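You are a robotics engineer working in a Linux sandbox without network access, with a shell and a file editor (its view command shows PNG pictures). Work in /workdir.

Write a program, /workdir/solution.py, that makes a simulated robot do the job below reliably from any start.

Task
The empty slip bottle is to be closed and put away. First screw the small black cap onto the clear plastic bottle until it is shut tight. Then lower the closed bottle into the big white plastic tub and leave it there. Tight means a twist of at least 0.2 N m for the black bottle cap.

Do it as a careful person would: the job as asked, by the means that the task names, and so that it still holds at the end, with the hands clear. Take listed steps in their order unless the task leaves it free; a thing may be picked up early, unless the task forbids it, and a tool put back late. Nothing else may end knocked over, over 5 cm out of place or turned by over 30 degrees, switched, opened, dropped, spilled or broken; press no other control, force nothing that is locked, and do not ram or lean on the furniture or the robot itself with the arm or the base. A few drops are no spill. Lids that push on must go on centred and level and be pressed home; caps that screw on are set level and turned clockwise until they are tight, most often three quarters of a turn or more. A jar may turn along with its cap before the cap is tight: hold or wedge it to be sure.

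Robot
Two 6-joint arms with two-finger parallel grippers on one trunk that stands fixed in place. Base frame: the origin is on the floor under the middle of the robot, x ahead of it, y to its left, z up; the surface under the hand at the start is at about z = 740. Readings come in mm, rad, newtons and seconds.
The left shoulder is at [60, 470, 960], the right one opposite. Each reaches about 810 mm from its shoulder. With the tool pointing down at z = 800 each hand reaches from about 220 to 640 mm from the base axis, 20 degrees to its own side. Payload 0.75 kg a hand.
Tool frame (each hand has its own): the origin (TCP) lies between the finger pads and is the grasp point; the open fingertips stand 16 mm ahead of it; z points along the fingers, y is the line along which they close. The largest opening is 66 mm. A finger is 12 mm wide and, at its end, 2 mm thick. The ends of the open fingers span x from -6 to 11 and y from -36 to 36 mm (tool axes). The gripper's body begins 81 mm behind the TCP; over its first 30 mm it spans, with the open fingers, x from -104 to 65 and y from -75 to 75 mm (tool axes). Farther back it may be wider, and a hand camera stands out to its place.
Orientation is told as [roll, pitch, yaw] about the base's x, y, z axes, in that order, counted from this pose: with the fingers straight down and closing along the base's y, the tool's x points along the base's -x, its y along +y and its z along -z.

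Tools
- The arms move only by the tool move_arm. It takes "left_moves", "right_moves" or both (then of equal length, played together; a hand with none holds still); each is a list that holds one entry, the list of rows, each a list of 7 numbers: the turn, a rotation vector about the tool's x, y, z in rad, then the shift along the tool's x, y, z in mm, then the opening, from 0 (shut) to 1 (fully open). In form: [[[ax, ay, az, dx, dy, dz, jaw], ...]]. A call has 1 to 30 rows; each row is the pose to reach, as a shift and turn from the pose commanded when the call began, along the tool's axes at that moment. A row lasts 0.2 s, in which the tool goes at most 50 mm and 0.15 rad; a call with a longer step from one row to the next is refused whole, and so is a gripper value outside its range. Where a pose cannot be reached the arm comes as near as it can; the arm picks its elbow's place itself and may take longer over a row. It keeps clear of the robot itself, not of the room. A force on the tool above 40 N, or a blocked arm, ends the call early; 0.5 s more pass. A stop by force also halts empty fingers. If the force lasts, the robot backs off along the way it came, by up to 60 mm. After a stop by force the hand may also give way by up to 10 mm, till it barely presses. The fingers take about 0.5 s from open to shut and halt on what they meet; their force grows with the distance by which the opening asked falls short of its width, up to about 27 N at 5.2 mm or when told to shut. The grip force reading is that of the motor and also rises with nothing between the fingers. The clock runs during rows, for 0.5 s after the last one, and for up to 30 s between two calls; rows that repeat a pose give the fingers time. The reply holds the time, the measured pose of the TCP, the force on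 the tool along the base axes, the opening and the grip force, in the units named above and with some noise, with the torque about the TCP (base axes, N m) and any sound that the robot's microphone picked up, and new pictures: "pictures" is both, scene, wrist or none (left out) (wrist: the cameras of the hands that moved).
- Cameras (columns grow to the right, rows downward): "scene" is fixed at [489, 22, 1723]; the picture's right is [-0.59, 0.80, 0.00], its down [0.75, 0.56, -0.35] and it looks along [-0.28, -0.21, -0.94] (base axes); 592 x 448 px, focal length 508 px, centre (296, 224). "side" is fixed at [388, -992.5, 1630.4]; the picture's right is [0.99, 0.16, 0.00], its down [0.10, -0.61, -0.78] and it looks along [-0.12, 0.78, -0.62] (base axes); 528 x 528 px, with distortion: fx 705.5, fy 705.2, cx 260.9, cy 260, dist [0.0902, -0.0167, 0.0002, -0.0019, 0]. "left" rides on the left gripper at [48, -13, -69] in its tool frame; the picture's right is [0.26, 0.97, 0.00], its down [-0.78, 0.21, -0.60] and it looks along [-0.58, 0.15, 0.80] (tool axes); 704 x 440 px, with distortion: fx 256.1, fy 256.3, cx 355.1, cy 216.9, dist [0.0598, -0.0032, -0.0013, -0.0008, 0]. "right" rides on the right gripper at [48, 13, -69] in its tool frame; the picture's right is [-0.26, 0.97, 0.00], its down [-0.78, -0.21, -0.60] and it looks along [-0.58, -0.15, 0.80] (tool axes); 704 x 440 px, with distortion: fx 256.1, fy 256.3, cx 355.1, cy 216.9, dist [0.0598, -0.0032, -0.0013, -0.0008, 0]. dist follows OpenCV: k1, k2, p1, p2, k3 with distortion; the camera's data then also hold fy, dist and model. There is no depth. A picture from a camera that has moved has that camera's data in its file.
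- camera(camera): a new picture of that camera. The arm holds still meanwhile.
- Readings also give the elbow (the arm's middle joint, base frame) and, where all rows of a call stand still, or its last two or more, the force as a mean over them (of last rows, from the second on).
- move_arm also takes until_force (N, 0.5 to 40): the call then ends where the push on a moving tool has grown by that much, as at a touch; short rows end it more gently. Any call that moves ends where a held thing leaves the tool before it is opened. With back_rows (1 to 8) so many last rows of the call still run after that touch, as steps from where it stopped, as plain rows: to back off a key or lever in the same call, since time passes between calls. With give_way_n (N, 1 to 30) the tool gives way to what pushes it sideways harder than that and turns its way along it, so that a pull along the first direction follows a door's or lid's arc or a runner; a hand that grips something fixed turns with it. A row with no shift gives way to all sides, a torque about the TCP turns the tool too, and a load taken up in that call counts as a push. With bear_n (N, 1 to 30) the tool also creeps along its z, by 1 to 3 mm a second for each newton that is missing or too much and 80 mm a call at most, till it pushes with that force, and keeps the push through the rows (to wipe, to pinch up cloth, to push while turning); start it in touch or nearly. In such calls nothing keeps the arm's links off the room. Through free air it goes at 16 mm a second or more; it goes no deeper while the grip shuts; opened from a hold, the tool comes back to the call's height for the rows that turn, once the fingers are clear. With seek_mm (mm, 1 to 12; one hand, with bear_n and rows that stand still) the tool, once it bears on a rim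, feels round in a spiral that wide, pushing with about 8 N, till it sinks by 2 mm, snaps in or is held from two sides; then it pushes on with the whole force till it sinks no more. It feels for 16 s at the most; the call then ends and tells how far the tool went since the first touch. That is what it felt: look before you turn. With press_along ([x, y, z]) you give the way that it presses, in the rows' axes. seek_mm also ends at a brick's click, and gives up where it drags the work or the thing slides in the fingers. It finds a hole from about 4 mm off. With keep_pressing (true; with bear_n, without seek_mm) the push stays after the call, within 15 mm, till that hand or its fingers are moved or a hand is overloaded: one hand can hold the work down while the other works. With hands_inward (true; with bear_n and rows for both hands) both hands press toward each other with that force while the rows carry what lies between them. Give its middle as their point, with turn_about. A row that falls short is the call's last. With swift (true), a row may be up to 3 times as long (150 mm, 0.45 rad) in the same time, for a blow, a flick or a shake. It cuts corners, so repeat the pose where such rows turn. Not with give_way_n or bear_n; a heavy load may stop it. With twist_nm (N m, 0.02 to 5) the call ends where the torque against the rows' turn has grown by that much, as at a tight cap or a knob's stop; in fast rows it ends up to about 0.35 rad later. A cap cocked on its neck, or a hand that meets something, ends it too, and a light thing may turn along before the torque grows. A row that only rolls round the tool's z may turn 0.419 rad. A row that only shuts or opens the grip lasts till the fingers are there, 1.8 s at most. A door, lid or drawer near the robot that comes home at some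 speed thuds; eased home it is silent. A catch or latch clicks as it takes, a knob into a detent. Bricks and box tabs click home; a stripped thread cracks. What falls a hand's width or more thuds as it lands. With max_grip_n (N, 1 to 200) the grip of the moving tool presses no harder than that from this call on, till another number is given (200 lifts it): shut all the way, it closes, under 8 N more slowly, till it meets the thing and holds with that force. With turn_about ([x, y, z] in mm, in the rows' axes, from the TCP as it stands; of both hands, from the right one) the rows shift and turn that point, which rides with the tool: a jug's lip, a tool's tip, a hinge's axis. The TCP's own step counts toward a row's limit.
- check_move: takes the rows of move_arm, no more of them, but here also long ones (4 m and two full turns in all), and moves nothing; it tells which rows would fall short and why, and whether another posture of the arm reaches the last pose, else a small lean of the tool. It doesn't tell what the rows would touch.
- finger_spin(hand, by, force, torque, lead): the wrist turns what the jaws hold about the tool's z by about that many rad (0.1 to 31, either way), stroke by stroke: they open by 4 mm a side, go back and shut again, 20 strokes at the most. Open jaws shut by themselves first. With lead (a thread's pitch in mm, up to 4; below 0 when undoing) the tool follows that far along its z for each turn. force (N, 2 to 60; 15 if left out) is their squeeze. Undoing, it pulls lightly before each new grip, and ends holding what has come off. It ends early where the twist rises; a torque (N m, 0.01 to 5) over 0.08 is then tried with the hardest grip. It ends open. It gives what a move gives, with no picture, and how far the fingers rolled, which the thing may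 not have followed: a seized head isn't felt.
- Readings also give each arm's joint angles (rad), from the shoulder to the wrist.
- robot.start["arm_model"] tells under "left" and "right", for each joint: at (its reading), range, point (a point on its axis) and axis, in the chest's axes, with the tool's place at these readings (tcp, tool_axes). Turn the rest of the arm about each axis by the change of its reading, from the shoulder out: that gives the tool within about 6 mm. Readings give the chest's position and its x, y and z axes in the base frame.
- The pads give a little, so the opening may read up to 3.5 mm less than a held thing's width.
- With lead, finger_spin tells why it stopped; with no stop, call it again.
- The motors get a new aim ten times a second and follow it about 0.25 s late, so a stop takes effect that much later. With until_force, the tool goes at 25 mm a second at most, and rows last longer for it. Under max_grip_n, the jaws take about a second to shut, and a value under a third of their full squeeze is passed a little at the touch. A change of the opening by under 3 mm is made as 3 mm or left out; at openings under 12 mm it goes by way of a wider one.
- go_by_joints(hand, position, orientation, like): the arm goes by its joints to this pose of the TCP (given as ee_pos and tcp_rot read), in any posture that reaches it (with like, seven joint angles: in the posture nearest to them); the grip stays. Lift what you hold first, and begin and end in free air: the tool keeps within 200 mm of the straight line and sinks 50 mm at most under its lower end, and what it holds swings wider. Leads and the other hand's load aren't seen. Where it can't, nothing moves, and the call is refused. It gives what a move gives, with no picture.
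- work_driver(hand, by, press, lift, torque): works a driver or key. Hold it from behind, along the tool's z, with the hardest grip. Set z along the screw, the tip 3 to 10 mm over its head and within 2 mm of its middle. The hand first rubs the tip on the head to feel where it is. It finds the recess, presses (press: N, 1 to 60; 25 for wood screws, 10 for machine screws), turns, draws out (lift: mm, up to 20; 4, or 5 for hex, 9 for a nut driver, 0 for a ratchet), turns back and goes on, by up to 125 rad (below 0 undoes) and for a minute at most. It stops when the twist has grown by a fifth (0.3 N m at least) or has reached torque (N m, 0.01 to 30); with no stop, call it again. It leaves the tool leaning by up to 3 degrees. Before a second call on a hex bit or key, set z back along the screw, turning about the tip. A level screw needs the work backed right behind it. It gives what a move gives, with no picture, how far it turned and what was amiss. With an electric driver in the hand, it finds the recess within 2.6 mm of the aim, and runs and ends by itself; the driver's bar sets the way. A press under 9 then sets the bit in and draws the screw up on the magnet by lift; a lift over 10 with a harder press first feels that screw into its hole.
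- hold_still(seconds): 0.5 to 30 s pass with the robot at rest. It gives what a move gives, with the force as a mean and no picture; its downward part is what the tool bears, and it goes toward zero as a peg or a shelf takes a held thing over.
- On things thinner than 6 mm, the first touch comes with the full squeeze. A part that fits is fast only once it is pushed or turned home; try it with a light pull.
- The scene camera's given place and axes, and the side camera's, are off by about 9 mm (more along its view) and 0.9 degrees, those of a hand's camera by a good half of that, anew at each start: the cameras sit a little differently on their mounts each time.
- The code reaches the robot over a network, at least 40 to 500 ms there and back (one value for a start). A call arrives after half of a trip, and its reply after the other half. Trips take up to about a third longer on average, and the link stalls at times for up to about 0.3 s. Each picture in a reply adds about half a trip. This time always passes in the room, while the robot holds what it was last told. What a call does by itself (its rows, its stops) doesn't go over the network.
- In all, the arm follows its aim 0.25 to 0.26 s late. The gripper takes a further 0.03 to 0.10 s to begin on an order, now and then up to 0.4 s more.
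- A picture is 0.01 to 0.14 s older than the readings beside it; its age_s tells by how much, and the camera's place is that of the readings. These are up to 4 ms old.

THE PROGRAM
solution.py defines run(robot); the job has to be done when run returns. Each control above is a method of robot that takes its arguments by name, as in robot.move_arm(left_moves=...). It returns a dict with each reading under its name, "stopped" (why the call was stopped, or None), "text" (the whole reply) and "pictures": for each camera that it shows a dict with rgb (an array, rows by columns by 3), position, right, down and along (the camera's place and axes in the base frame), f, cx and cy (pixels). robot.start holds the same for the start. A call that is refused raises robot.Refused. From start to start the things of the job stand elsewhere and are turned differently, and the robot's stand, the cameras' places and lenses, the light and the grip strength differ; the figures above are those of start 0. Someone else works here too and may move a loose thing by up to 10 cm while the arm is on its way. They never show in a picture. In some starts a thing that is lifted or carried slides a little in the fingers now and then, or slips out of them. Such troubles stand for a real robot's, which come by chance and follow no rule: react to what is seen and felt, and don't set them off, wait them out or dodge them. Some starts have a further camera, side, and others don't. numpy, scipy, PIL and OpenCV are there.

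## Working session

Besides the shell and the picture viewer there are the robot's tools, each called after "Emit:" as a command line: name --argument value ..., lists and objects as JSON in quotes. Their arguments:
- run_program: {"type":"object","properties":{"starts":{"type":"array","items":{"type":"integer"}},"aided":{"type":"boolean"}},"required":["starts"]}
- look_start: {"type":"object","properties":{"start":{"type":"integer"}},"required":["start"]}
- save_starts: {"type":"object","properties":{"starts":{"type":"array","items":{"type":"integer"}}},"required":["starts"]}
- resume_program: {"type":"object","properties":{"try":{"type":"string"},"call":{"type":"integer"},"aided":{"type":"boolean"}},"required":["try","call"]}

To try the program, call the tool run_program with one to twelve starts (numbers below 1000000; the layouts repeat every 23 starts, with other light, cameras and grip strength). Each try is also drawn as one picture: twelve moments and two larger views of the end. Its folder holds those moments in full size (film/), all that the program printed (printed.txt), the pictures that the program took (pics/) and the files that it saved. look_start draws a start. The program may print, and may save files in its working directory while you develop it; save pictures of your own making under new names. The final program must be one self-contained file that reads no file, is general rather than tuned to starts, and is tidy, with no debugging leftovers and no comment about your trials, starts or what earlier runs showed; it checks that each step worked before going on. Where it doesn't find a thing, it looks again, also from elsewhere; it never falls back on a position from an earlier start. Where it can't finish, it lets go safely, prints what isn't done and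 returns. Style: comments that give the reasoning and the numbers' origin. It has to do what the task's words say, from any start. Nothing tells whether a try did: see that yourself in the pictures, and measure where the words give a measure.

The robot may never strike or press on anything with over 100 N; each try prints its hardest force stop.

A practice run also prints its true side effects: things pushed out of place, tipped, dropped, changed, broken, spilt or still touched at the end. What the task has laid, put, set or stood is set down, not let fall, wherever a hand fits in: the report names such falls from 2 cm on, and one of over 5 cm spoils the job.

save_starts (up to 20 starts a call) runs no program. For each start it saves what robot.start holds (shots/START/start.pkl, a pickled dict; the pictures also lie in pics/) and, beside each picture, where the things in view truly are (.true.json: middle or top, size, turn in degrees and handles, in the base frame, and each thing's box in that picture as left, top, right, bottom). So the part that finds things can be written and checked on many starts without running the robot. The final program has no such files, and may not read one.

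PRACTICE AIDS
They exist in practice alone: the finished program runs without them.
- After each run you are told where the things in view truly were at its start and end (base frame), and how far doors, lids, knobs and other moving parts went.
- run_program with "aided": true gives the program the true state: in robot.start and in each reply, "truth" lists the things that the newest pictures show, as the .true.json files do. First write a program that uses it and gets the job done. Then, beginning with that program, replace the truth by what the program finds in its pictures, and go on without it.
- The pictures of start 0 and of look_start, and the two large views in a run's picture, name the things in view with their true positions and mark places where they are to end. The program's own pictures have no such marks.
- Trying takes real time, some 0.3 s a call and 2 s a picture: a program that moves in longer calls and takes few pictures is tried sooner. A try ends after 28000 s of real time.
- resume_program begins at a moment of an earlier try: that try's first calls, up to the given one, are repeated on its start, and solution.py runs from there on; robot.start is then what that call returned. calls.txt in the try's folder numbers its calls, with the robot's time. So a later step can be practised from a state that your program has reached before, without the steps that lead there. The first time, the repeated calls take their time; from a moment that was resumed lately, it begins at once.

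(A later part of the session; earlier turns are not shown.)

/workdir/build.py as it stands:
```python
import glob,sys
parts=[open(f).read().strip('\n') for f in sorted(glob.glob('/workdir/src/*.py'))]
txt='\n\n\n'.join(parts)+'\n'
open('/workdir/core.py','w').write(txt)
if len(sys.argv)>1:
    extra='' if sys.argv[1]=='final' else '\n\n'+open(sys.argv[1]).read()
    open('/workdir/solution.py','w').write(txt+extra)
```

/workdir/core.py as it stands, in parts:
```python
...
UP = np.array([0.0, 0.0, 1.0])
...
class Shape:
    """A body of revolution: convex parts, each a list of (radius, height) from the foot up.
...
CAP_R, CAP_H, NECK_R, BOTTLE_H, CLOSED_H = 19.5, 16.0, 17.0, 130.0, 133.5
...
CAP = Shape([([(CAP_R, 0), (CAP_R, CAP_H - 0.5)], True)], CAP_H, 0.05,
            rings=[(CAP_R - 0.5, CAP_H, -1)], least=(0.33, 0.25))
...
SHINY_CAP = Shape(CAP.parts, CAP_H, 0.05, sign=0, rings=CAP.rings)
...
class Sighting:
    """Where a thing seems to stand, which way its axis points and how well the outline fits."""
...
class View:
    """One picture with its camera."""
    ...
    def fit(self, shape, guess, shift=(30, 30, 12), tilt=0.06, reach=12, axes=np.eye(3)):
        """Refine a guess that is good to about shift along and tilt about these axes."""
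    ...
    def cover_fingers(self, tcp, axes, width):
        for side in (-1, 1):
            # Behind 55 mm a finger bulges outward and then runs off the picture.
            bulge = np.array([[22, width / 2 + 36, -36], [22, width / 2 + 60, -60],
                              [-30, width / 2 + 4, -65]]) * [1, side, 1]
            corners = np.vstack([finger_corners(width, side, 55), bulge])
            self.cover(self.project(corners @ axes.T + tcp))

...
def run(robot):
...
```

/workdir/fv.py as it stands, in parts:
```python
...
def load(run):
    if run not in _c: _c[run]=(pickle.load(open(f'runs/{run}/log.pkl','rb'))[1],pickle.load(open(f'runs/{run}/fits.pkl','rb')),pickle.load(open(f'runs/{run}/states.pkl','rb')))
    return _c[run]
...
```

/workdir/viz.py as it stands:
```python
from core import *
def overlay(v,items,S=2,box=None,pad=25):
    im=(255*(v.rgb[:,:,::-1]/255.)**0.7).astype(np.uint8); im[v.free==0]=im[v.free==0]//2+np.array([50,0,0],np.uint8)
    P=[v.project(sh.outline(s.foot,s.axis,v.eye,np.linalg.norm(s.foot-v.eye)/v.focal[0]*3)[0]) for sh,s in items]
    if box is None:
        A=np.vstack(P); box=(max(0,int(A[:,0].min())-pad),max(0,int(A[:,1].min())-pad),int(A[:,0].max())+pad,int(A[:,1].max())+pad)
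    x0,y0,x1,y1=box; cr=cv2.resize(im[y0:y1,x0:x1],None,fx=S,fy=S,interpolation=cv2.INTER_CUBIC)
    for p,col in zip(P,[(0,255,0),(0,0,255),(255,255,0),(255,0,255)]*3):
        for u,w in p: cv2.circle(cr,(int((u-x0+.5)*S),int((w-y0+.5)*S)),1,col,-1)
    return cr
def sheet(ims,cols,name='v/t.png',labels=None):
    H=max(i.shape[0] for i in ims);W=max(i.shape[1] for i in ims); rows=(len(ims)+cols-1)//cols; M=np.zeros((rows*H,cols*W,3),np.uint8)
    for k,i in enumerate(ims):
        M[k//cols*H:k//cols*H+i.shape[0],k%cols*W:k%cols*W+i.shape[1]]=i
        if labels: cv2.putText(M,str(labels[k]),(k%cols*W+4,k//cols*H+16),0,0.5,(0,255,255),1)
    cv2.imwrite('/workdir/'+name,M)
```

Emit:
run_program --starts '[101,102,103,104,105,106,107,108,109,110,111,112]'

```text
start 101: the program ran to its end; ended at 279 s after 118 calls; force stops 0; side effects: none; picture: runs/021_start101/film.png
truly, at the start (base frame, mm): slip bottle middle [285.0, 96.0, 804.0], turned -1.0 degrees; reclaim tub middle [414.0, -137.0, 805.0], turned -96.0 degrees; black bottle cap middle [360.0, 140.0, 747.0], turned -90.0 degrees; wire scoring tool middle [473.0, 259.0, 746.0], turned -86.0 degrees
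truly, at the end (base frame, mm): slip bottle middle [413.0, -135.0, 808.0], turned -84.0 degrees; reclaim tub middle [414.0, -137.0, 805.0], turned -96.0 degrees; black bottle cap middle [413.0, -135.0, 869.0], turned -4.0 degrees; slip brush middle [468.0, 470.0, 746.0], turned -93.0 degrees; wire scoring tool middle [473.0, 259.0, 746.0], turned -86.0 degrees; wooden spoon middle [512.0, 400.0, 747.0], turned -89.0 degrees
Setback: the bottle is not where it was seen before
The cap is tight: it has had a twist of 0.29 N m.
The closed bottle stands in the tub.

start 102: the program ran to its end; ended at 232 s after 117 calls; force stops 0; side effects: none; picture: runs/021_start102/film.png
truly, at the start (base frame, mm): slip bottle middle [484.0, 96.0, 804.0], turned -75.0 degrees; reclaim tub middle [491.0, -126.0, 805.0], turned -3.0 degrees; black bottle cap middle [360.0, 190.0, 747.0], turned -90.0 degrees; wire scoring tool middle [473.0, 309.0, 746.0], turned -86.0 degrees
truly, at the end (base frame, mm): slip bottle middle [487.0, -126.0, 809.0], turned -166.0 degrees; reclaim tub middle [491.0, -126.0, 805.0], turned -3.0 degrees; wire scoring tool middle [473.0, 309.0, 746.0], turned -86.0 degrees; slip brush middle [468.0, 520.0, 746.0], turned -93.0 degrees; wooden spoon middle [512.0, 450.0, 747.0], turned -89.0 degrees; black bottle cap middle [486.0, -126.0, 869.0], turned -40.0 degrees
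The cap is tight: it has had a twist of 0.29 N m.
The closed bottle stands in the tub.

start 103: the program ran to its end; ended at 190 s after 97 calls; force stops 0; side effects: none; picture: runs/021_start103/film.png
truly, at the start (base frame, mm): slip bottle middle [288.0, 7.0, 804.0], turned -59.0 degrees; reclaim tub middle [453.0, -212.0, 805.0], turned -125.0 degrees; black bottle cap middle [360.0, 140.0, 747.0], turned -90.0 degrees; wire scoring tool middle [473.0, 259.0, 746.0], turned -86.0 degrees
truly, at the end (base frame, mm): slip bottle middle [450.0, -212.0, 808.0], turned -128.0 degrees; reclaim tub middle [453.0, -212.0, 805.0], turned -125.0 degrees; black bottle cap middle [450.0, -212.0, 869.0], turned -20.0 degrees; slip brush middle [468.0, 470.0, 746.0], turned -93.0 degrees; wire scoring tool middle [473.0, 259.0, 746.0], turned -86.0 degrees; wooden spoon middle [512.0, 400.0, 747.0], turned -89.0 degrees
The cap is tight: it has had a twist of 0.33 N m.
The closed bottle stands in the tub.

start 104: the program ran to its end; ended at 240 s after 134 calls; force stops 1, the hardest at 40 N; side effects: none; picture: runs/021_start104/film.png
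truly, at the start (base frame, mm): slip bottle middle [498.0, -19.0, 804.0], turned -26.0 degrees; reclaim tub middle [463.0, -208.0, 805.0], turned -42.0 degrees; black bottle cap middle [410.0, 140.0, 747.0], turned -90.0 degrees; wire scoring tool middle [523.0, 259.0, 746.0], turned -86.0 degrees
truly, at the end (base frame, mm): slip bottle middle [460.0, -208.0, 808.0], turned -163.0 degrees; reclaim tub middle [463.0, -208.0, 805.0], turned -42.0 degrees; black bottle cap middle [460.0, -208.0, 869.0], turned -87.0 degrees; slip brush middle [518.0, 470.0, 746.0], turned -93.0 degrees; wire scoring tool middle [523.0, 259.0, 746.0], turned -86.0 degrees; wooden spoon middle [562.0, 400.0, 747.0], turned -89.0 degrees
The cap is tight: it has had a twist of 0.28 N m.
The closed bottle stands in the tub.

start 105: the program ran to its end; ended at 343 s after 154 calls; force stops 0; side effects: none; picture: runs/021_start105/film.png
truly, at the start (base frame, mm): slip bottle middle [400.0, 170.0, 804.0], turned -138.0 degrees; reclaim tub middle [276.0, -25.0, 805.0], turned 28.0 degrees; black bottle cap middle [310.0, 190.0, 747.0], turned -90.0 degrees; wire scoring tool middle [423.0, 309.0, 746.0], turned -86.0 degrees
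truly, at the end (base frame, mm): slip bottle middle [274.0, -23.0, 808.0], turned 134.0 degrees; reclaim tub middle [276.0, -25.0, 805.0], turned 28.0 degrees; wire scoring tool middle [423.0, 309.0, 746.0], turned -86.0 degrees; slip brush middle [418.0, 520.0, 746.0], turned -93.0 degrees; wooden spoon middle [462.0, 450.0, 747.0], turned -89.0 degrees
Setback: the cap sits askew in the fingers
The cap is tight: it has had a twist of 0.32 N m.
The closed bottle stands in the tub.

start 106: the program ran to its end; ended at 252 s after 134 calls; force stops 0; side effects: none; picture: runs/021_start106/film.png
truly, at the start (base frame, mm): slip bottle middle [266.0, 109.0, 804.0], turned 164.0 degrees; reclaim tub middle [419.0, -183.0, 805.0], turned -77.0 degrees; black bottle cap middle [310.0, 190.0, 747.0], turned -90.0 degrees; wire scoring tool middle [423.0, 309.0, 746.0], turned -86.0 degrees; slip jar middle [679.0, -67.0, 806.0], turned -92.0 degrees; wooden spoon middle [462.0, 450.0, 747.0], turned -89.0 degrees; large clay slab middle [578.0, 355.0, 756.0], turned -85.0 degrees
truly, at the end (base frame, mm): slip bottle middle [421.0, -182.0, 808.0], turned 9.0 degrees; reclaim tub middle [419.0, -183.0, 805.0], turned -77.0 degrees; black bottle cap middle [421.0, -182.0, 869.0], turned -115.0 degrees; slip brush middle [418.0, 520.0, 746.0], turned -93.0 degrees; wire scoring tool middle [423.0, 309.0, 746.0], turned -86.0 degrees; wooden spoon middle [462.0, 450.0, 747.0], turned -89.0 degrees
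Setback: the cap is not where it was seen before
The cap is tight: it has had a twist of 0.27 N m.
The closed bottle stands in the tub.

start 107: the program ran to its end; ended at 293 s after 140 calls; force stops 0; side effects: none; picture: runs/021_start107/film.png
truly, at the start (base frame, mm): slip bottle middle [414.0, -69.0, 804.0], turned -157.0 degrees; reclaim tub middle [362.0, -314.0, 805.0], turned -98.0 degrees; black bottle cap middle [410.0, 90.0, 747.0], turned -90.0 degrees; wire scoring tool middle [523.0, 209.0, 746.0], turned -86.0 degrees
truly, at the end (base frame, mm): slip bottle middle [361.0, -318.0, 808.0], turned 101.0 degrees; reclaim tub middle [362.0, -314.0, 805.0], turned -98.0 degrees; black bottle cap middle [361.0, -318.0, 869.0], turned -42.0 degrees; slip brush middle [518.0, 420.0, 746.0], turned -93.0 degrees
The cap is tight: it has had a twist of 0.29 N m.
Setback: the tub has been moved
The closed bottle stands in the tub.

start 108: the program ran to its end; ended at 211 s after 115 calls; force stops 0; side effects: none; picture: runs/021_start108/film.png
truly, at the start (base frame, mm): slip bottle middle [352.0, -24.0, 804.0], turned -86.0 degrees; reclaim tub middle [524.0, -160.0, 805.0], turned 172.0 degrees; black bottle cap middle [360.0, 140.0, 747.0], turned -90.0 degrees; wire scoring tool middle [473.0, 259.0, 746.0], turned -86.0 degrees
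truly, at the end (base frame, mm): slip bottle middle [519.0, -159.0, 809.0], turned 156.0 degrees; reclaim tub middle [523.0, -160.0, 805.0], turned 172.0 degrees; slip brush middle [468.0, 470.0, 746.0], turned -93.0 degrees; wire scoring tool middle [473.0, 259.0, 746.0], turned -86.0 degrees; wooden spoon middle [512.0, 400.0, 747.0], turned -89.0 degrees; black bottle cap middle [519.0, -159.0, 869.0], turned -80.0 degrees
The cap is tight: it has had a twist of 0.29 N m.
The closed bottle stands in the tub.

start 109: the program ran to its end; ended at 362 s after 181 calls; force stops 0; side effects: none; picture: runs/021_start109/film.png
truly, at the start (base frame, mm): slip bottle middle [425.0, -44.0, 804.0], turned 15.0 degrees; reclaim tub middle [486.0, -288.0, 805.0], turned 98.0 degrees; black bottle cap middle [310.0, 90.0, 747.0], turned -90.0 degrees; wire scoring tool middle [423.0, 209.0, 746.0], turned -86.0 degrees
truly, at the end (base frame, mm): slip bottle middle [481.0, -290.0, 809.0], turned -90.0 degrees; reclaim tub middle [486.0, -288.0, 805.0], turned 98.0 degrees; black bottle cap middle [480.0, -290.0, 869.0], turned -18.0 degrees; slip brush middle [418.0, 420.0, 746.0], turned -93.0 degrees; wooden spoon middle [462.0, 350.0, 747.0], turned -89.0 degrees; wire scoring tool middle [423.0, 209.0, 746.0], turned -86.0 degrees; black engobe brush middle [418.0, 650.0, 746.0], turned -88.0 degrees
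Setback: the bottle is not where it was seen before
Setback: something stands too near the cap
The cap is tight: it has had a twist of 0.29 N m.
The closed bottle stands in the tub.

start 110: the program ran to its end; ended at 225 s after 121 calls; force stops 0; side effects: none; picture: runs/021_start110/film.png
truly, at the start (base frame, mm): slip bottle middle [304.0, 11.0, 804.0], turned 85.0 degrees; reclaim tub middle [320.0, -218.0, 805.0], turned -88.0 degrees; black bottle cap middle [360.0, 140.0, 747.0], turned -90.0 degrees; wire scoring tool middle [473.0, 259.0, 746.0], turned -86.0 degrees
truly, at the end (base frame, mm): slip bottle middle [321.0, -217.0, 808.0], turned -81.0 degrees; reclaim tub middle [320.0, -218.0, 805.0], turned -88.0 degrees; black bottle cap middle [321.0, -217.0, 869.0], turned -129.0 degrees; slip brush middle [468.0, 470.0, 746.0], turned -93.0 degrees; wire scoring tool middle [473.0, 259.0, 746.0], turned -86.0 degrees; wooden spoon middle [512.0, 400.0, 747.0], turned -89.0 degrees
The cap is tight: it has had a twist of 0.24 N m.
The closed bottle stands in the tub.

start 111: the program ran to its end; ended at 247 s after 146 calls; force stops 0; side effects: none; picture: runs/021_start111/film.png
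truly, at the start (base frame, mm): slip bottle middle [494.0, 100.0, 804.0], turned -122.0 degrees; reclaim tub middle [303.0, -110.0, 805.0], turned 137.0 degrees; black bottle cap middle [360.0, 190.0, 747.0], turned -90.0 degrees; wire scoring tool middle [473.0, 309.0, 746.0], turned -86.0 degrees; wooden spoon middle [512.0, 450.0, 747.0], turned -89.0 degrees; large clay slab middle [628.0, 355.0, 756.0], turned -85.0 degrees; slip brush middle [468.0, 520.0, 746.0], turned -93.0 degrees; small clay block middle [711.0, 362.0, 761.0], turned -98.0 degrees; plywood work board middle [662.0, 435.0, 744.0], turned -88.0 degrees
truly, at the end (base frame, mm): slip bottle middle [303.0, -119.0, 808.0], turned 38.0 degrees; reclaim tub middle [303.0, -110.0, 805.0], turned 137.0 degrees; black bottle cap middle [303.0, -119.0, 869.0], turned -176.0 degrees; slip brush middle [468.0, 520.0, 746.0], turned -93.0 degrees; wire scoring tool middle [473.0, 309.0, 746.0], turned -86.0 degrees; wooden spoon middle [512.0, 450.0, 747.0], turned -89.0 degrees
The cap is tight: it has had a twist of 0.29 N m.
The closed bottle stands in the tub.

start 112: the program ran to its end; ended at 255 s after 118 calls; force stops 0; side effects: none; picture: runs/021_start112/film.png
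truly, at the start (base frame, mm): slip bottle middle [321.0, 29.0, 804.0], turned -65.0 degrees; reclaim tub middle [370.0, -149.0, 805.0], turned -22.0 degrees; black bottle cap middle [360.0, 140.0, 747.0], turned -90.0 degrees; wire scoring tool middle [473.0, 259.0, 746.0], turned -86.0 degrees
truly, at the end (base frame, mm): slip bottle middle [370.0, -152.0, 808.0], turned 89.0 degrees; reclaim tub middle [370.0, -149.0, 805.0], turned -22.0 degrees; black bottle cap middle [370.0, -152.0, 869.0], turned -120.0 degrees; slip brush middle [468.0, 470.0, 746.0], turned -93.0 degrees; wooden spoon middle [512.0, 400.0, 747.0], turned -89.0 degrees; wire scoring tool middle [473.0, 259.0, 746.0], turned -86.0 degrees
The cap is tight: it has had a twist of 0.28 N m.
The closed bottle stands in the tub.
```

```bash
cd /workdir && cp solution.py old/solution_021.py && cp -r src old/src_021 && head -c 1500 runs/021_start105/calls.txt; ls runs/021_start105 runs/021_start105/pics | head -70 | tr '\n' ' '
```

```text
1 2.5 s move_arm
2 4.7 s move_arm
3 5.2 s camera
4 5.7 s camera
5 7.0 s move_arm
6 8.9 s move_arm
7 30.1 s move_arm
8 33.0 s move_arm
9 35.7 s move_arm
10 36.8 s move_arm
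11 40.1 s move_arm
12 41.2 s move_arm
13 43.9 s move_arm
14 45.0 s move_arm
15 47.0 s move_arm
16 49.1 s move_arm
17 50.1 s move_arm
18 53.0 s move_arm
19 54.1 s move_arm
20 56.5 s move_arm
21 58.4 s move_arm
22 59.8 s move_arm
23 62.0 s move_arm
24 63.1 s move_arm
25 67.3 s move_arm
26 68.3 s move_arm
27 72.2 s move_arm
28 73.2 s move_arm
29 76.4 s move_arm
30 77.5 s move_arm
31 80.5 s move_arm
32 81.5 s move_arm
33 84.3 s move_arm
34 86.4 s move_arm
35 87.5 s move_arm
36 90.6 s move_arm
37 94.3 s move_arm
38 95.3 s move_arm
39 98.0 s move_arm
40 99.2 s move_arm
41 101.4 s move_arm
42 102.5 s move_arm
43 105.0 s move_arm
44 107.7 s move_arm
45 110.9 s move_arm
46 114.1 s move_arm
47 114.5 s camera
48 114.9 s camera
49 116.2 s move_arm
50 117.5 s move_arm
51 133.0 s move_arm
52 136.2 s move_arm
53 138.7 s move_arm
54 140.6 s move_arm
55 142.0 s move_arm
56 144.3 s move_arm
57 146.9 s move_arm
58 149.4 s move_arm
59 151.9 s move_arm
60 152.2 s camera
61 152.8 s camera
62 154.0 s move_arm
63 155.2 s move_arm
64 171.9 s move_arm
65 174.8 s move_arm
66 178.0 s move_arm
67 179.1 s move_arm
68 182.4 s move_arm
69 183.5 s move_arm
70 186.3 s move_arm
71 187.4 s move_arm
72 190.5 s move_arm
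73 191.6 s move_arm
74 194.3 s move_arm
75 195.4 s move_arm
76 198.2 s move_arm
77 199.2 s move_arm
78 202.0 s move_arm
79 204.runs/021_start105: calls.txt film film.png pics printed.txt solution.py  runs/021_start105/pics: 000_left.json 000_left.png 000_right.json 000_right.png 000_scene.json 000_scene.png 000_side.json 000_side.png 003_scene.json 003_scene.png 004_side.json 004_side.png 005_left.json 005_left.png 006_right.json 006_right.png 012_left.json 012_left.png 014_left.json 014_left.png 017_left.json 017_left.png 021_left.json 021_left.png 024_left.json 024_left.png 030_left.json 030_left.png 033_left.json 033_left.png 035_left.json 035_left.png 038_left.json 038_left.png 041_left.json 041_left.png 045_left.json 045_left.png 049_left.json 049_left.png 051_left.json 051_left.png 054_left.json 054_left.png 061_scene.json 061_scene.png 062_side.json 062_side.png 063_left.json 063_left.png 064_right.json 064_right.png 077_scene.json 077_scene.png 078_side.json 078_side.png 079_left.json 079_left.png 080_right.json 080_right.png 085_left.json 
```

View /workdir/runs/021_start105/film.png

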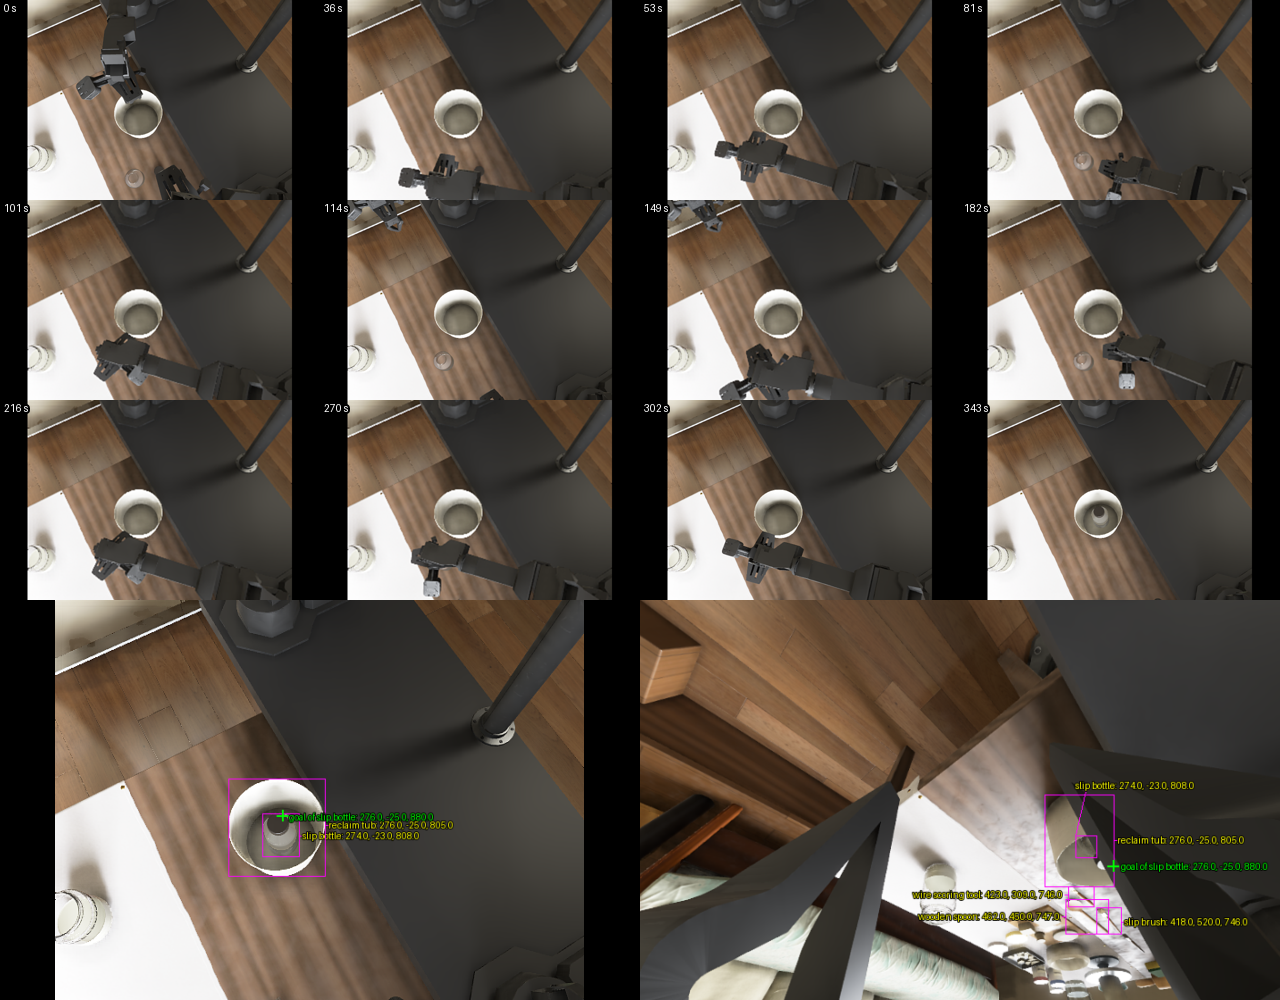

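```bash
cd /workdir && cat > ms.py <<'E'
"""ms.py RUN pic... : sheet of raw pictures"""
import sys,cv2,glob,numpy as np
from viz import sheet
ims=[];L=[];S=.66
for a in sys.argv[1:]:
    if 'start' in a: run=a; continue
    if a[0]=='z': S=float(a[1:]); continue
    for f in sorted(glob.glob(f'runs/{run}/pics/{int(a):03d}_*.png')):
        im=(255*(cv2.imread(f)/255.)**.75).astype(np.uint8); ims.append(cv2.resize(im,None,fx=S,fy=S,interpolation=cv2.INTER_AREA)); L.append(run[4:]+' '+f.split('/')[-1][:-4])
sheet(ims,max(1,1420//max(i.shape[1] for i in ims)),labels=L)
E
python3 ms.py 021_start105 41 45 49 51 54 63; for r in 106 107 109; do ls runs/021_start$r/pics | grep png | sed 's/.png//' | tr '\n' ' '; echo; done
```

```text
000_left 000_right 000_scene 000_side 003_scene 004_side 005_left 006_right 012_left 014_left 017_left 020_left 023_left 029_left 033_left 035_left 041_scene 042_side 043_left 044_right 048_left 051_left 053_left 056_left 059_left 064_left 067_left 069_left 071_left 092_left 095_left 097_left 122_left 127_right 129_right 131_right 133_right 136_right 139_right 140_scene 141_side 142_left 143_right 147_right 149_right 151_right 157_right 
000_left 000_right 000_scene 000_side 003_scene 004_side 005_left 006_right 012_right 014_right 017_right 020_right 022_right 026_right 029_right 035_right 039_left 042_left 044_left 047_left 051_left 056_left 059_left 062_left 064_left 086_left 088_left 091_left 108_left 115_right 117_right 119_right 123_right 124_scene 125_side 126_left 127_right 135_scene 136_side 137_left 138_right 142_right 144_right 146_right 150_right 151_scene 152_side 153_left 154_right 158_right 160_right 162_right 168_right 
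000_left 000_right 000_scene 000_side 003_scene 004_side 005_left 006_right 012_right 014_right 020_scene 021_side 022_left 023_right 027_left 030_left 032_left 035_left 037_left 041_left 044_left 050_left 053_left 057_scene 058_side 059_left 060_right 065_right 068_right 070_right 074_right 076_right 082_right 086_left 088_left 091_left 093_left 095_left 099_left 101_left 107_left 110_left 113_left 115_left 117_left 120_left 122_left 125_left 130_left 132_left 134_left 137_left 156_left 159_left 161_left 179_left 185_right 187_right 189_right 192_right 193_scene 194_side 195_left 196_right 199_right 202_right 204_right 209_right 
```

View /workdir/v/t.png

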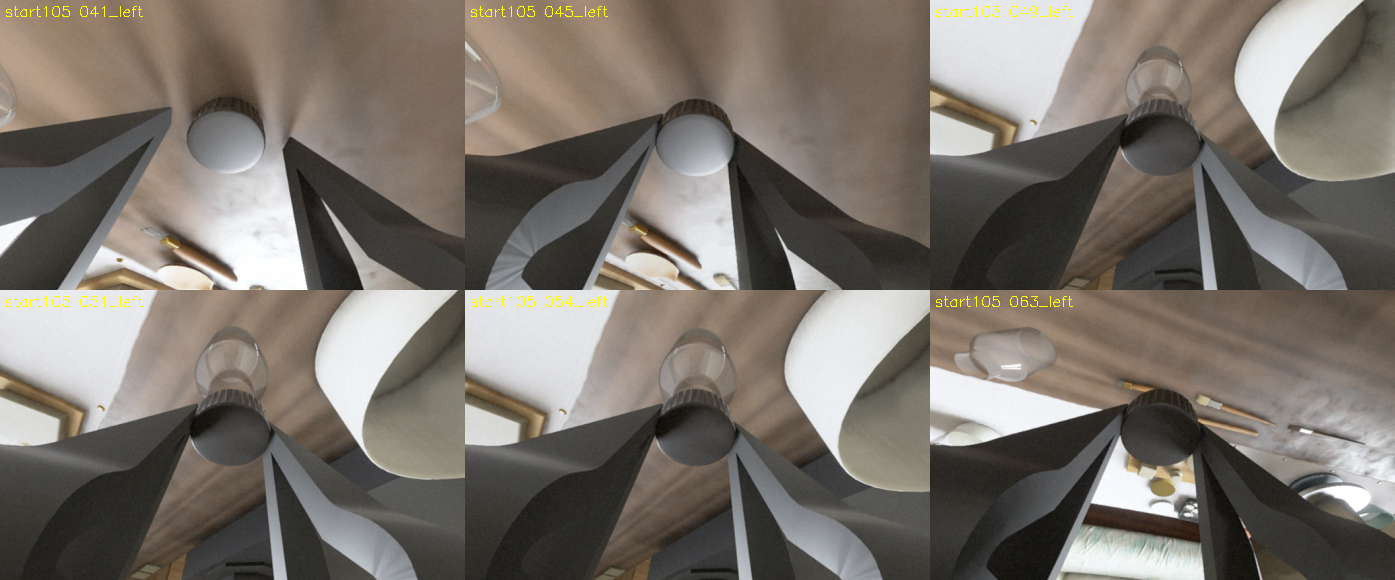

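```bash
cd /workdir && python3 ms.py z0.6 021_start106 29 33 35 021_start107 124 125 126 127 021_start109 50 53
```

```text
(no output)
```

View /workdir/v/t.png

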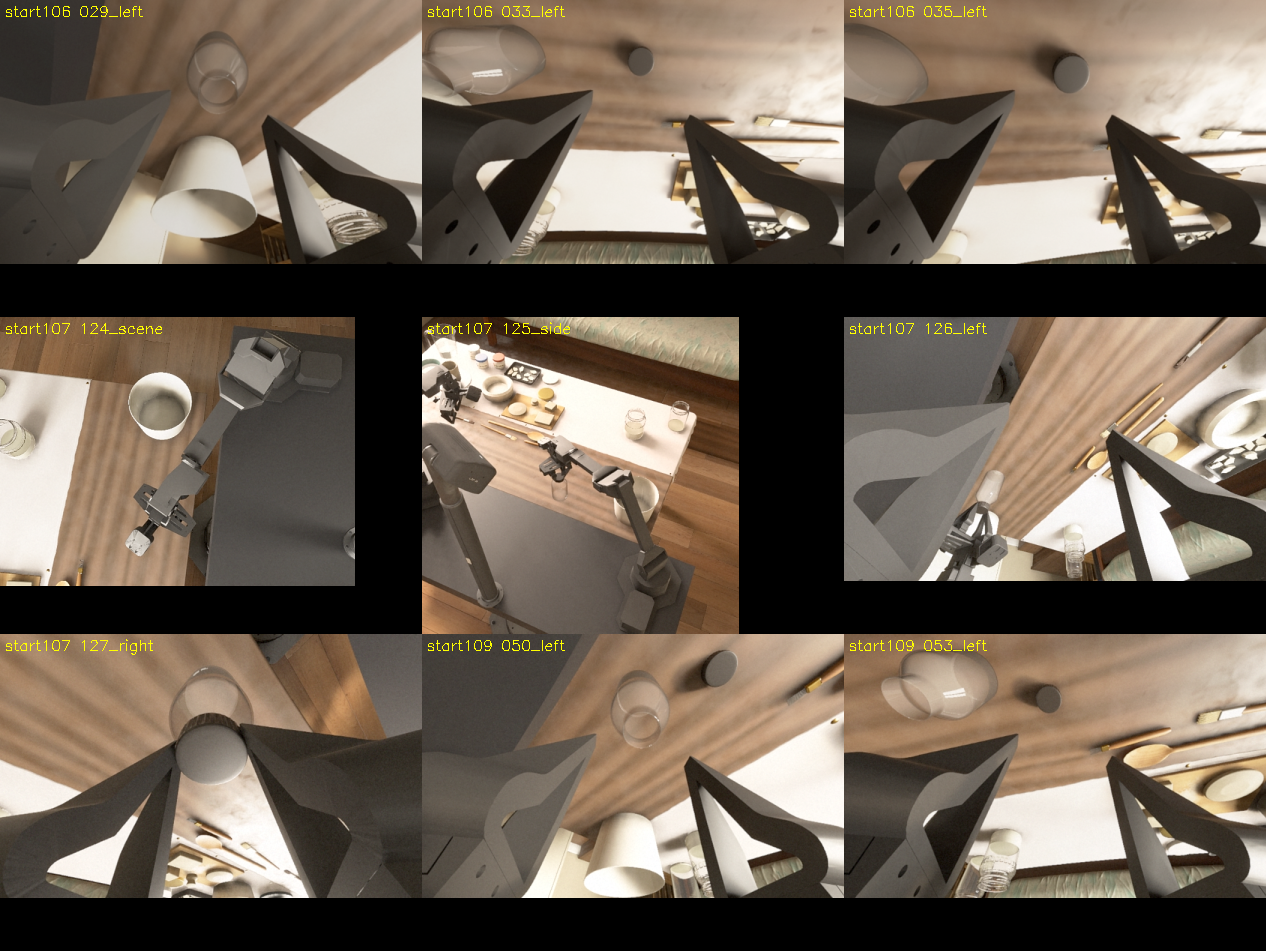

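```bash
cd /workdir && python3 build.py wrap.py
```

```text
(no output)
```

Emit:
run_program --starts '[105,106,107]' --aided true

```text
start 105: the program ran to its end; ended at 241 s after 117 calls; force stops 0; side effects: none; picture: runs/022_start105/film.png
truly, at the start (base frame, mm): slip bottle middle [400.0, 170.0, 804.0], turned -138.0 degrees; reclaim tub middle [276.0, -25.0, 805.0], turned 28.0 degrees; black bottle cap middle [310.0, 190.0, 747.0], turned -90.0 degrees; wire scoring tool middle [423.0, 309.0, 746.0], turned -86.0 degrees
truly, at the end (base frame, mm): slip bottle middle [274.0, -18.0, 808.0], turned 139.0 degrees; reclaim tub middle [276.0, -25.0, 805.0], turned 28.0 degrees; wire scoring tool middle [423.0, 309.0, 746.0], turned -86.0 degrees; slip brush middle [418.0, 520.0, 746.0], turned -93.0 degrees; wooden spoon middle [462.0, 450.0, 747.0], turned -89.0 degrees

start 106: the program ran to its end; ended at 213 s after 120 calls; force stops 0; side effects: none; picture: runs/022_start106/film.png
truly, at the start (base frame, mm): slip bottle middle [266.0, 109.0, 804.0], turned 164.0 degrees; reclaim tub middle [419.0, -183.0, 805.0], turned -77.0 degrees; black bottle cap middle [310.0, 190.0, 747.0], turned -90.0 degrees; wire scoring tool middle [423.0, 309.0, 746.0], turned -86.0 degrees; slip jar middle [679.0, -67.0, 806.0], turned -92.0 degrees; wooden spoon middle [462.0, 450.0, 747.0], turned -89.0 degrees; large clay slab middle [578.0, 355.0, 756.0], turned -85.0 degrees
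truly, at the end (base frame, mm): slip bottle middle [416.0, -182.0, 808.0], turned 52.0 degrees; reclaim tub middle [419.0, -183.0, 805.0], turned -77.0 degrees; black bottle cap middle [416.0, -182.0, 869.0], turned -75.0 degrees; slip brush middle [418.0, 520.0, 746.0], turned -93.0 degrees; wire scoring tool middle [423.0, 309.0, 746.0], turned -86.0 degrees; wooden spoon middle [462.0, 450.0, 747.0], turned -89.0 degrees

start 107: the program ran to its end; ended at 296 s after 139 calls; force stops 0; side effects: none; picture: runs/022_start107/film.png
truly, at the start (base frame, mm): slip bottle middle [414.0, -69.0, 804.0], turned -157.0 degrees; reclaim tub middle [362.0, -314.0, 805.0], turned -98.0 degrees; black bottle cap middle [410.0, 90.0, 747.0], turned -90.0 degrees; wire scoring tool middle [523.0, 209.0, 746.0], turned -86.0 degrees
truly, at the end (base frame, mm): slip bottle middle [361.0, -318.0, 808.0], turned 66.0 degrees; reclaim tub middle [362.0, -314.0, 805.0], turned -98.0 degrees; black bottle cap middle [361.0, -318.0, 869.0], turned -76.0 degrees; slip brush middle [518.0, 420.0, 746.0], turned -93.0 degrees
```

```bash
cd /workdir && grep -E "spot (CAP|BOT)|load CAP|cal " runs/022_start105/printed.txt | sed -E 's/ rel .* cap / cap /' | cut -c1-190 | tail -22; echo; grep -E "spot (CAP|BOT)|survey|cal " runs/022_start106/printed.txt | sed -E 's/ rel .* cap / cap /' | cut -c1-190 | head -20; echo; grep -E "glance|survey|Setback" runs/022_start107/printed.txt | cut -c1-250
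```

```text
  [28] l spot CAP [312.3 193.  738.2] tool [  3.4  -1.3 109.1] tilt [4.1 2.3] s0.72/1.00 skew [1.5 2.9] tcp [315.1 187.1 847.1] cap [310.0, 190.0, 747.0] t0
  [30] l spot BOT None tcp [312.8 192.9 789.7] cap [310.0, 190.0, 747.0] t0
  [30] l spot CAP [308.5 188.4 738. ] tool [ 6.  -2.2 51.7] tilt [ 1.  -0.1] s0.80/1.00 skew [2.  3.6] tcp [312.8 192.9 789.7] cap [310.0, 190.0, 747.0] t0
  [32] l spot BOT None tcp [307.5 188.6 757.9] cap [310.0, 190.0, 747.0] t0
  [32] l spot CAP [308.2 185.  738.1] tool [ 1.2 -2.8 19.9] tilt [-1.7 -0.6] s0.79/1.00 skew [0.1 2.8] tcp [307.5 188.6 757.9] cap [310.0, 190.0, 747.0] t0
  [34] l spot BOT None tcp [307.  183.2 772.4] cap [310.0, 190.0, 747.0] t0
  [34] l spot CAP [309.3 185.8 738. ] tool [-3.6  0.7 34.4] tilt [ 0.3 -0.4] s0.80/1.00 skew [0.2 3.2] tcp [307.  183.2 772.4] cap [310.0, 190.0, 747.0] t0
  [36] l spot BOT None tcp [311.5 181.5 759.3] cap [310.0, 190.0, 747.0] t0
  [36] l spot CAP [309.2 184.9 739. ] tool [-0.1  4.7 20.2] tilt [-1.7 -0.1] s0.73/1.00 skew [-1.   2.5] tcp [311.5 181.5 759.3] cap [310.0, 190.0, 747.0] t0
  [38] l spot BOT None tcp [308.1 184.9 773.8] cap [310.0, 190.0, 747.0] t0
  [38] l spot CAP [309.6 186.3 737.9] tool [-1.8 -0.8 35.9] tilt [1.6 0.3] s0.81/1.00 skew [0.4 3.3] tcp [308.1 184.9 773.8] cap [310.0, 190.0, 747.0] t0
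  [40] l spot BOT None tcp [308.4 186.6 758.2] cap [310.0, 190.0, 747.0] t0
  [40] l spot CAP [308.9 185.3 738.5] tool [ 0.4 -1.2 19.7] tilt [-0.7  0.1] s0.74/1.00 skew [-0.4  2.7] tcp [308.4 186.6 758.2] cap [310.0, 190.0, 747.0] t0
  [43] load CAP tool [-0.2  0.1 19.6] tilt [-0.7 -0.5] s0.85/0.71 w38.2
  [46] load CAP tool [-0.4  0.6 19.8] tilt [-0.8 -1.6] s0.64/0.73 w38.2
  [46] l spot BOT [408.2  92.5 737.7] tool [-12.8   1.8 172.1] tilt [ 1.3 -1.9] s0.89/0.63 skew [-2.6  3.1] tcp [416.2  88.1 910. ] cap [415.0, 90.0, 900.0] t4
  [48] load CAP tool [-0.5  0.6 19.9] tilt [-0.8 -1.5] s0.67/0.73 w38.2
  [48] l spot BOT [408.5  92.2 738.2] tool [ -0.4  -0.4 174.7] tilt [ 0.2 -0.2] s0.89/0.78 skew [-2.5  3.2] tcp [408.6  92.3 912.9] cap [407.0, 95.0, 903.0] t2
  [50] load CAP tool [-0.4  0.6 19.8] tilt [-0.8 -1.4] s0.65/0.73 w38.2
  [50] l spot BOT [408.3  92.1 738.7] tool [ -1.   -0.1 163.8] tilt [ 0. -0.] s0.90/0.72 skew [-2.4  3.2] tcp [408.7  91.2 902.5] cap [407.0, 94.0, 892.0] t2
  [52] load CAP tool [-0.5  0.6 19.9] tilt [-0.9 -1.5] s0.62/0.73 w38.2
  [52] l spot BOT [408.2  91.9 738.6] tool [ -0.7   0.5 154.9] tilt [-0.1 -0.1] s0.88/0.72 skew [-2.6  3.2] tcp [408.7  91.5 893.5] cap [407.0, 94.0, 883.0] t2

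  cal l [ 51.1 -16.9 -74.2] 0.88
  cal r [ 43.3  12.8 -68.2] 0.90
[6] survey {'BOT': [259.0, 102.0], 'TUB': [418.0, -184.0], 'CAP': [304.0, 183.0]} [('bottle', [266.0, 109.0]), ('tub', [419.0, -183.0]), ('cap', [310.0, 190.0])]
  [10] l spot BOT [260.7 105.8 736.6] tool [ -3.8  -5.2 200.2] tilt [ 2.6 -1.8] s0.86/1.00 skew [ 2.4 -1.7] tcp [258.5 101.7 936.8] cap [310.0, 190.0, 747.0] t0
  [12] l spot BOT [261.9 105.8 737.9] tool [ -2.4   2.3 159.1] tilt [-0.  -0.1] s0.81/1.00 skew [ 2.4 -1.5] tcp [258.9 106.5 897. ] cap [310.0, 190.0, 747.0] t0
  [14] l spot BOT [262.2 105.9 737.5] tool [ -2.4   0.7 133.8] tilt [-0.2 -0.5] s0.81/1.00 skew [ 2.4 -1.3] tcp [261.4 106.9 871.3] cap [310.0, 190.0, 747.0] t0
  [24] l spot BOT [300.8   8.8 738.5] tool [  0.9  -0.2 176.3] tilt [0.  0.3] s0.90/1.00 skew [ 2.5 -1.6] tcp [301.    8.8 914.8] cap [310.0, 190.0, 747.0] t0
  [27] l spot BOT [311.1   6.9 735.9] tool [ -38.6 -172.3  193.1] tilt [ 0.  -0.9] s0.77/0.73 skew [ 2.8 -0.9] tcp [304.5 182.7 929.6] cap [310.0, 190.0, 747.0] t0
  [27] l spot CAP [305.9 185.7 736.5] tool [ -3.7   3.1 193. ] tilt [ 0.  -0.8] s0.80/1.00 skew [ 2.8 -1. ] tcp [304.5 182.7 929.6] cap [310.0, 190.0, 747.0] t0
  [29] l spot BOT None tcp [305.9 186.1 846.8] cap [310.0, 190.0, 747.0] t0
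  [29] l spot CAP [307.1 188.8 737.5] tool [ -1.8   1.6 109.4] tilt [ 0.7 -0.5] s0.82/1.00 skew [ 3.4 -0.6] tcp [305.9 186.1 846.8] cap [310.0, 190.0, 747.0] t0
  [31] l spot BOT None tcp [306.5 189.7 788.2] cap [310.0, 190.0, 747.0] t0
  [31] l spot CAP [308.  189.6 738.3] tool [-2.5 -0.2 49.9] tilt [ 0.5 -1.2] s0.85/1.00 skew [3.8 0.3] tcp [306.5 189.7 788.2] cap [310.0, 190.0, 747.0] t0
  [33] l spot BOT None tcp [307.7 190.1 757.7] cap [310.0, 190.0, 747.0] t0
  [33] l spot CAP [309.4 189.4 738.1] tool [-2.1 -0.2 19.6] tilt [-0.7 -0.9] s0.85/1.00 skew [3.1 0.9] tcp [307.7 190.1 757.7] cap [310.0, 190.0, 747.0] t0
  [40] l spot BOT [300.4  10.8 736.8] tool [ -6.9  19.2 191.6] tilt [-2.8 -0.2] s0.91/0.74 skew [ 3.1 -2. ] tcp [311.2   6.2 929.1] cap [316.0, 10.0, 920.0] t2
  [42] l spot BOT [300.9  10.7 737.2] tool [ -2.2  -0.5 171.4] tilt [-0.  0.] s0.92/0.74 skew [ 3. -2.] tcp [300.6   8.4 908.6] cap [305.0, 13.0, 899.0] t2
  [44] l spot BOT [301.   11.  737.4] tool [ -1.5  -0.7 161.8] tilt [-0.   0.1] s0.92/0.69 skew [ 3. -2.] tcp [300.5   9.2 899.2] cap [304.0, 13.0, 890.0] t2
  [46] l spot BOT [300.9  10.4 737.3] tool [ -0.5  -0.  152.2] tilt [ 0.2 -0. ] s0.94/0.65 skew [ 2.8 -1.9] tcp [301.5  10.  889.5] cap [305.0, 14.0, 880.0] t2
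  [48] l spot BOT [300.6  10.4 737.1] tool [ -3.4   1.6 175.5] tilt [-0.1 -0.2] s0.93/0.73 skew [ 2.9 -1.9] tcp [302.4   7.8 912.6] cap [307.0, 12.0, 903.0] t2

  [6] glance [] {'BOT': [415.0, -73.0], 'TUB': [378.0, -314.0], 'CAP': [406.0, 86.0]}
[6] survey {'BOT': [415.0, -73.0], 'TUB': [378.0, -314.0], 'CAP': [406.0, 86.0]} [('bottle', [414.0, -69.0]), ('tub', [362.0, -314.0]), ('cap', [410.0, 90.0])]
  [102] glance [] {'TUB': [359.0, -343.0]}
Setback: the tub has been moved
  [112] glance [] {'CLO': [302.0, -16.0], 'TUB': [358.0, -326.0]}
[112] survey {'CLO': [302.0, -16.0], 'TUB': [358.0, -326.0]} [('bottle', [302.0, -10.0]), ('tub', [362.0, -314.0]), ('cap', [302.0, -10.0])]
  [126] glance [] {'TUB': [357.0, -332.0]}
```

```bash
cd /workdir && for d in runs/01[578]_start* runs/022*; do awk '/set_cap/{on=1} on&&/spot CAP/{n++} on&&/load CAP/{l=$0} on&&/spot BOT/{b=$0} on&&/sink/{sub(/.*tilt/,"",l); sub(/.* cap .*\] /,"",b); print FILENAME, n, l, b; exit}' $d/printed.txt; done | sed 's/runs\///; s/\/printed.txt//' | awk '{printf "%s | ", $0; if(NR%2==0)print ""}'; cat > t6.py <<'E'
from core import *
import json,pickle,sys
from viz import *
def pic(run,name):
    j=json.load(open(f'runs/{run}/pics/{name}.json')); j['rgb']=cv2.imread(f'runs/{run}/pics/{name}.png')[:,:,::-1]; return j
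if __name__=='__main__':
    base,st=pickle.load(open('runs/022_start105/states.pkl','rb')); lens=st[-1]['left']['lens']
    ANY=Shape(CAP.parts,CAP_H,.05,sign=0,rings=[(CAP_R-.5,CAP_H,0)]); RING=Shape(CAP.parts,CAP_H,.05,sign=1,rings=[(CAP_R-.5,CAP_H,0)])
    ims=[]
    for nm,sh in(('cap',CAP),('shiny',SHINY_CAP),('any',ANY),('ring0',RING)):
        g=Sighting([0,0,19.7],-UP)
        for n in('045','049','051','054'):
            v=View(pic('021_start105',n+'_left')); v.eye,v.axes=lens[:2]; v.cover_fingers(np.zeros(3),np.eye(3),38.3)
            g=v.fit(sh,g,(4,2,4),(.004,.04,.004),12); print(nm,n,g.foot.round(1),np.degrees(np.cross(-UP,g.axis)).round(1),round(g.score,2))
        ims.append(overlay(v,[(sh,g)],2.2,(270,110,430,290)))
    sheet(ims,4)
E
OMP_NUM_THREADS=1 python3 t6.py
```

```text
015_start10 4  [0.2 1.6] s0.76/0.69 w37.9 t0 | 015_start11 6  [-0.7  2.2] s0.84/0.71 w38.5 t1 | 
015_start14 4  [-0.4  1.3] s0.95/0.68 w38.1 t1 | 015_start15 5  [0.9 4. ] s0.90/0.72 w37.7 t4 | 
015_start16 5  [-0.8  3.3] s0.92/0.69 w38.0 t3 | 015_start17 4  [0.4 2.7] s0.86/0.70 w38.2 t3 | 
015_start19 4  [-0.9  1. ] s0.77/0.71 w38.6 t0 | 015_start20 5  [0.8 2.8] s0.86/0.72 w39.0 t3 | 
015_start21 4  [-0.8  2.1] s0.80/0.73 w38.0 t2 | 015_start22 4  [-1.1  1.7] s0.91/0.72 w38.7 t2 | 
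015_start23 4  [0.2 1.4] s0.80/0.71 w38.7 t1 | 015_start24 4  [-0.9  1.9] s0.84/0.75 w39.0 t2 | 
017_start20 4  [-0.7  2.9] s0.88/0.71 w38.9 t2 | 017_start25 4  [-0.3  3.7] s0.67/0.71 w38.1 t3 | 
017_start26 4  [-1.7  1.5] s0.93/0.74 w38.4 t1 | 017_start27 8  [-0.3  1.9] s0.77/0.70 w38.4 t2 | 
017_start28 6  [-0.5  2.6] s0.91/0.76 w38.7 t3 | 017_start29 4  [0.6 2.5] s0.85/0.72 w38.0 t1 | 
017_start30 6  [-0.6  2.6] s0.88/0.72 w38.7 t3 | 017_start31 6  [-0.1  3. ] s0.81/0.71 w38.1 t2 | 
017_start32 4  [0.2 1.7] s0.91/0.71 w38.2 t1 | 017_start33 6  [-0.7  3.7] s0.70/0.70 w38.0 t2 | 
017_start34 4  [-0.1  2.3] s0.89/0.70 w38.0 t3 | 017_start35 4  [0.2 1.2] s0.94/0.74 w38.0 t1 | 
018_start26 4  [-2.2  1.3] s0.88/0.75 w38.8 t2 | 022_start105 8  [-0.9 -1.5] s0.62/0.73 w38.2 t2 | 
022_start106 4  [-0.9  1.1] s0.95/0.71 w38.1 t2 | 022_start107 4  [-0.1  1.7] s0.90/0.70 w38.5 t2 | 
cap 045 [ 1.6  0.1 17.6] [ 0.1 -0.8  0. ] 0.74
cap 049 [ 1.5  0.3 18.2] [ 0.1  1.4 -0. ] 0.71
cap 051 [ 1.9  0.2 17.7] [ 0.   2.5 -0. ] 0.74
cap 054 [ 1.8  0.3 17.9] [-0.   2.4  0. ] 0.69
shiny 045 [ 1.5 -0.  17.8] [ 0.2 -0.7  0. ] 0.91
shiny 049 [ 1.5 -0.1 17.9] [ 0.1  1.5 -0. ] 0.71
shiny 051 [ 1.6 -0.1 17.9] [ 0.   1.9 -0. ] 0.71
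shiny 054 [ 2.5  0.  16.9] [-0.   5.2  0. ] 0.71
any 045 [ 1.5 -0.  17.8] [ 0.2 -0.7  0. ] 0.88
any 049 [ 0.7  0.2 19.1] [-0.  -3.2  0. ] 0.88
any 051 [ 0.6  0.2 19.2] [-0.2 -3.4  0. ] 0.89
any 054 [ 0.6  0.2 19.1] [-0.2 -3.3  0. ] 0.87
ring0 045 [ 1.6  0.1 17.6] [ 0.1 -0.8  0. ] 0.71
ring0 049 [ 0.6  0.2 19.1] [-0.1 -3.2  0. ] 0.91
ring0 051 [ 0.6  0.2 19.2] [-0.2 -3.5  0. ] 0.92
ring0 054 [ 0.6  0.2 19.2] [-0.3 -3.4  0. ] 0.91
```

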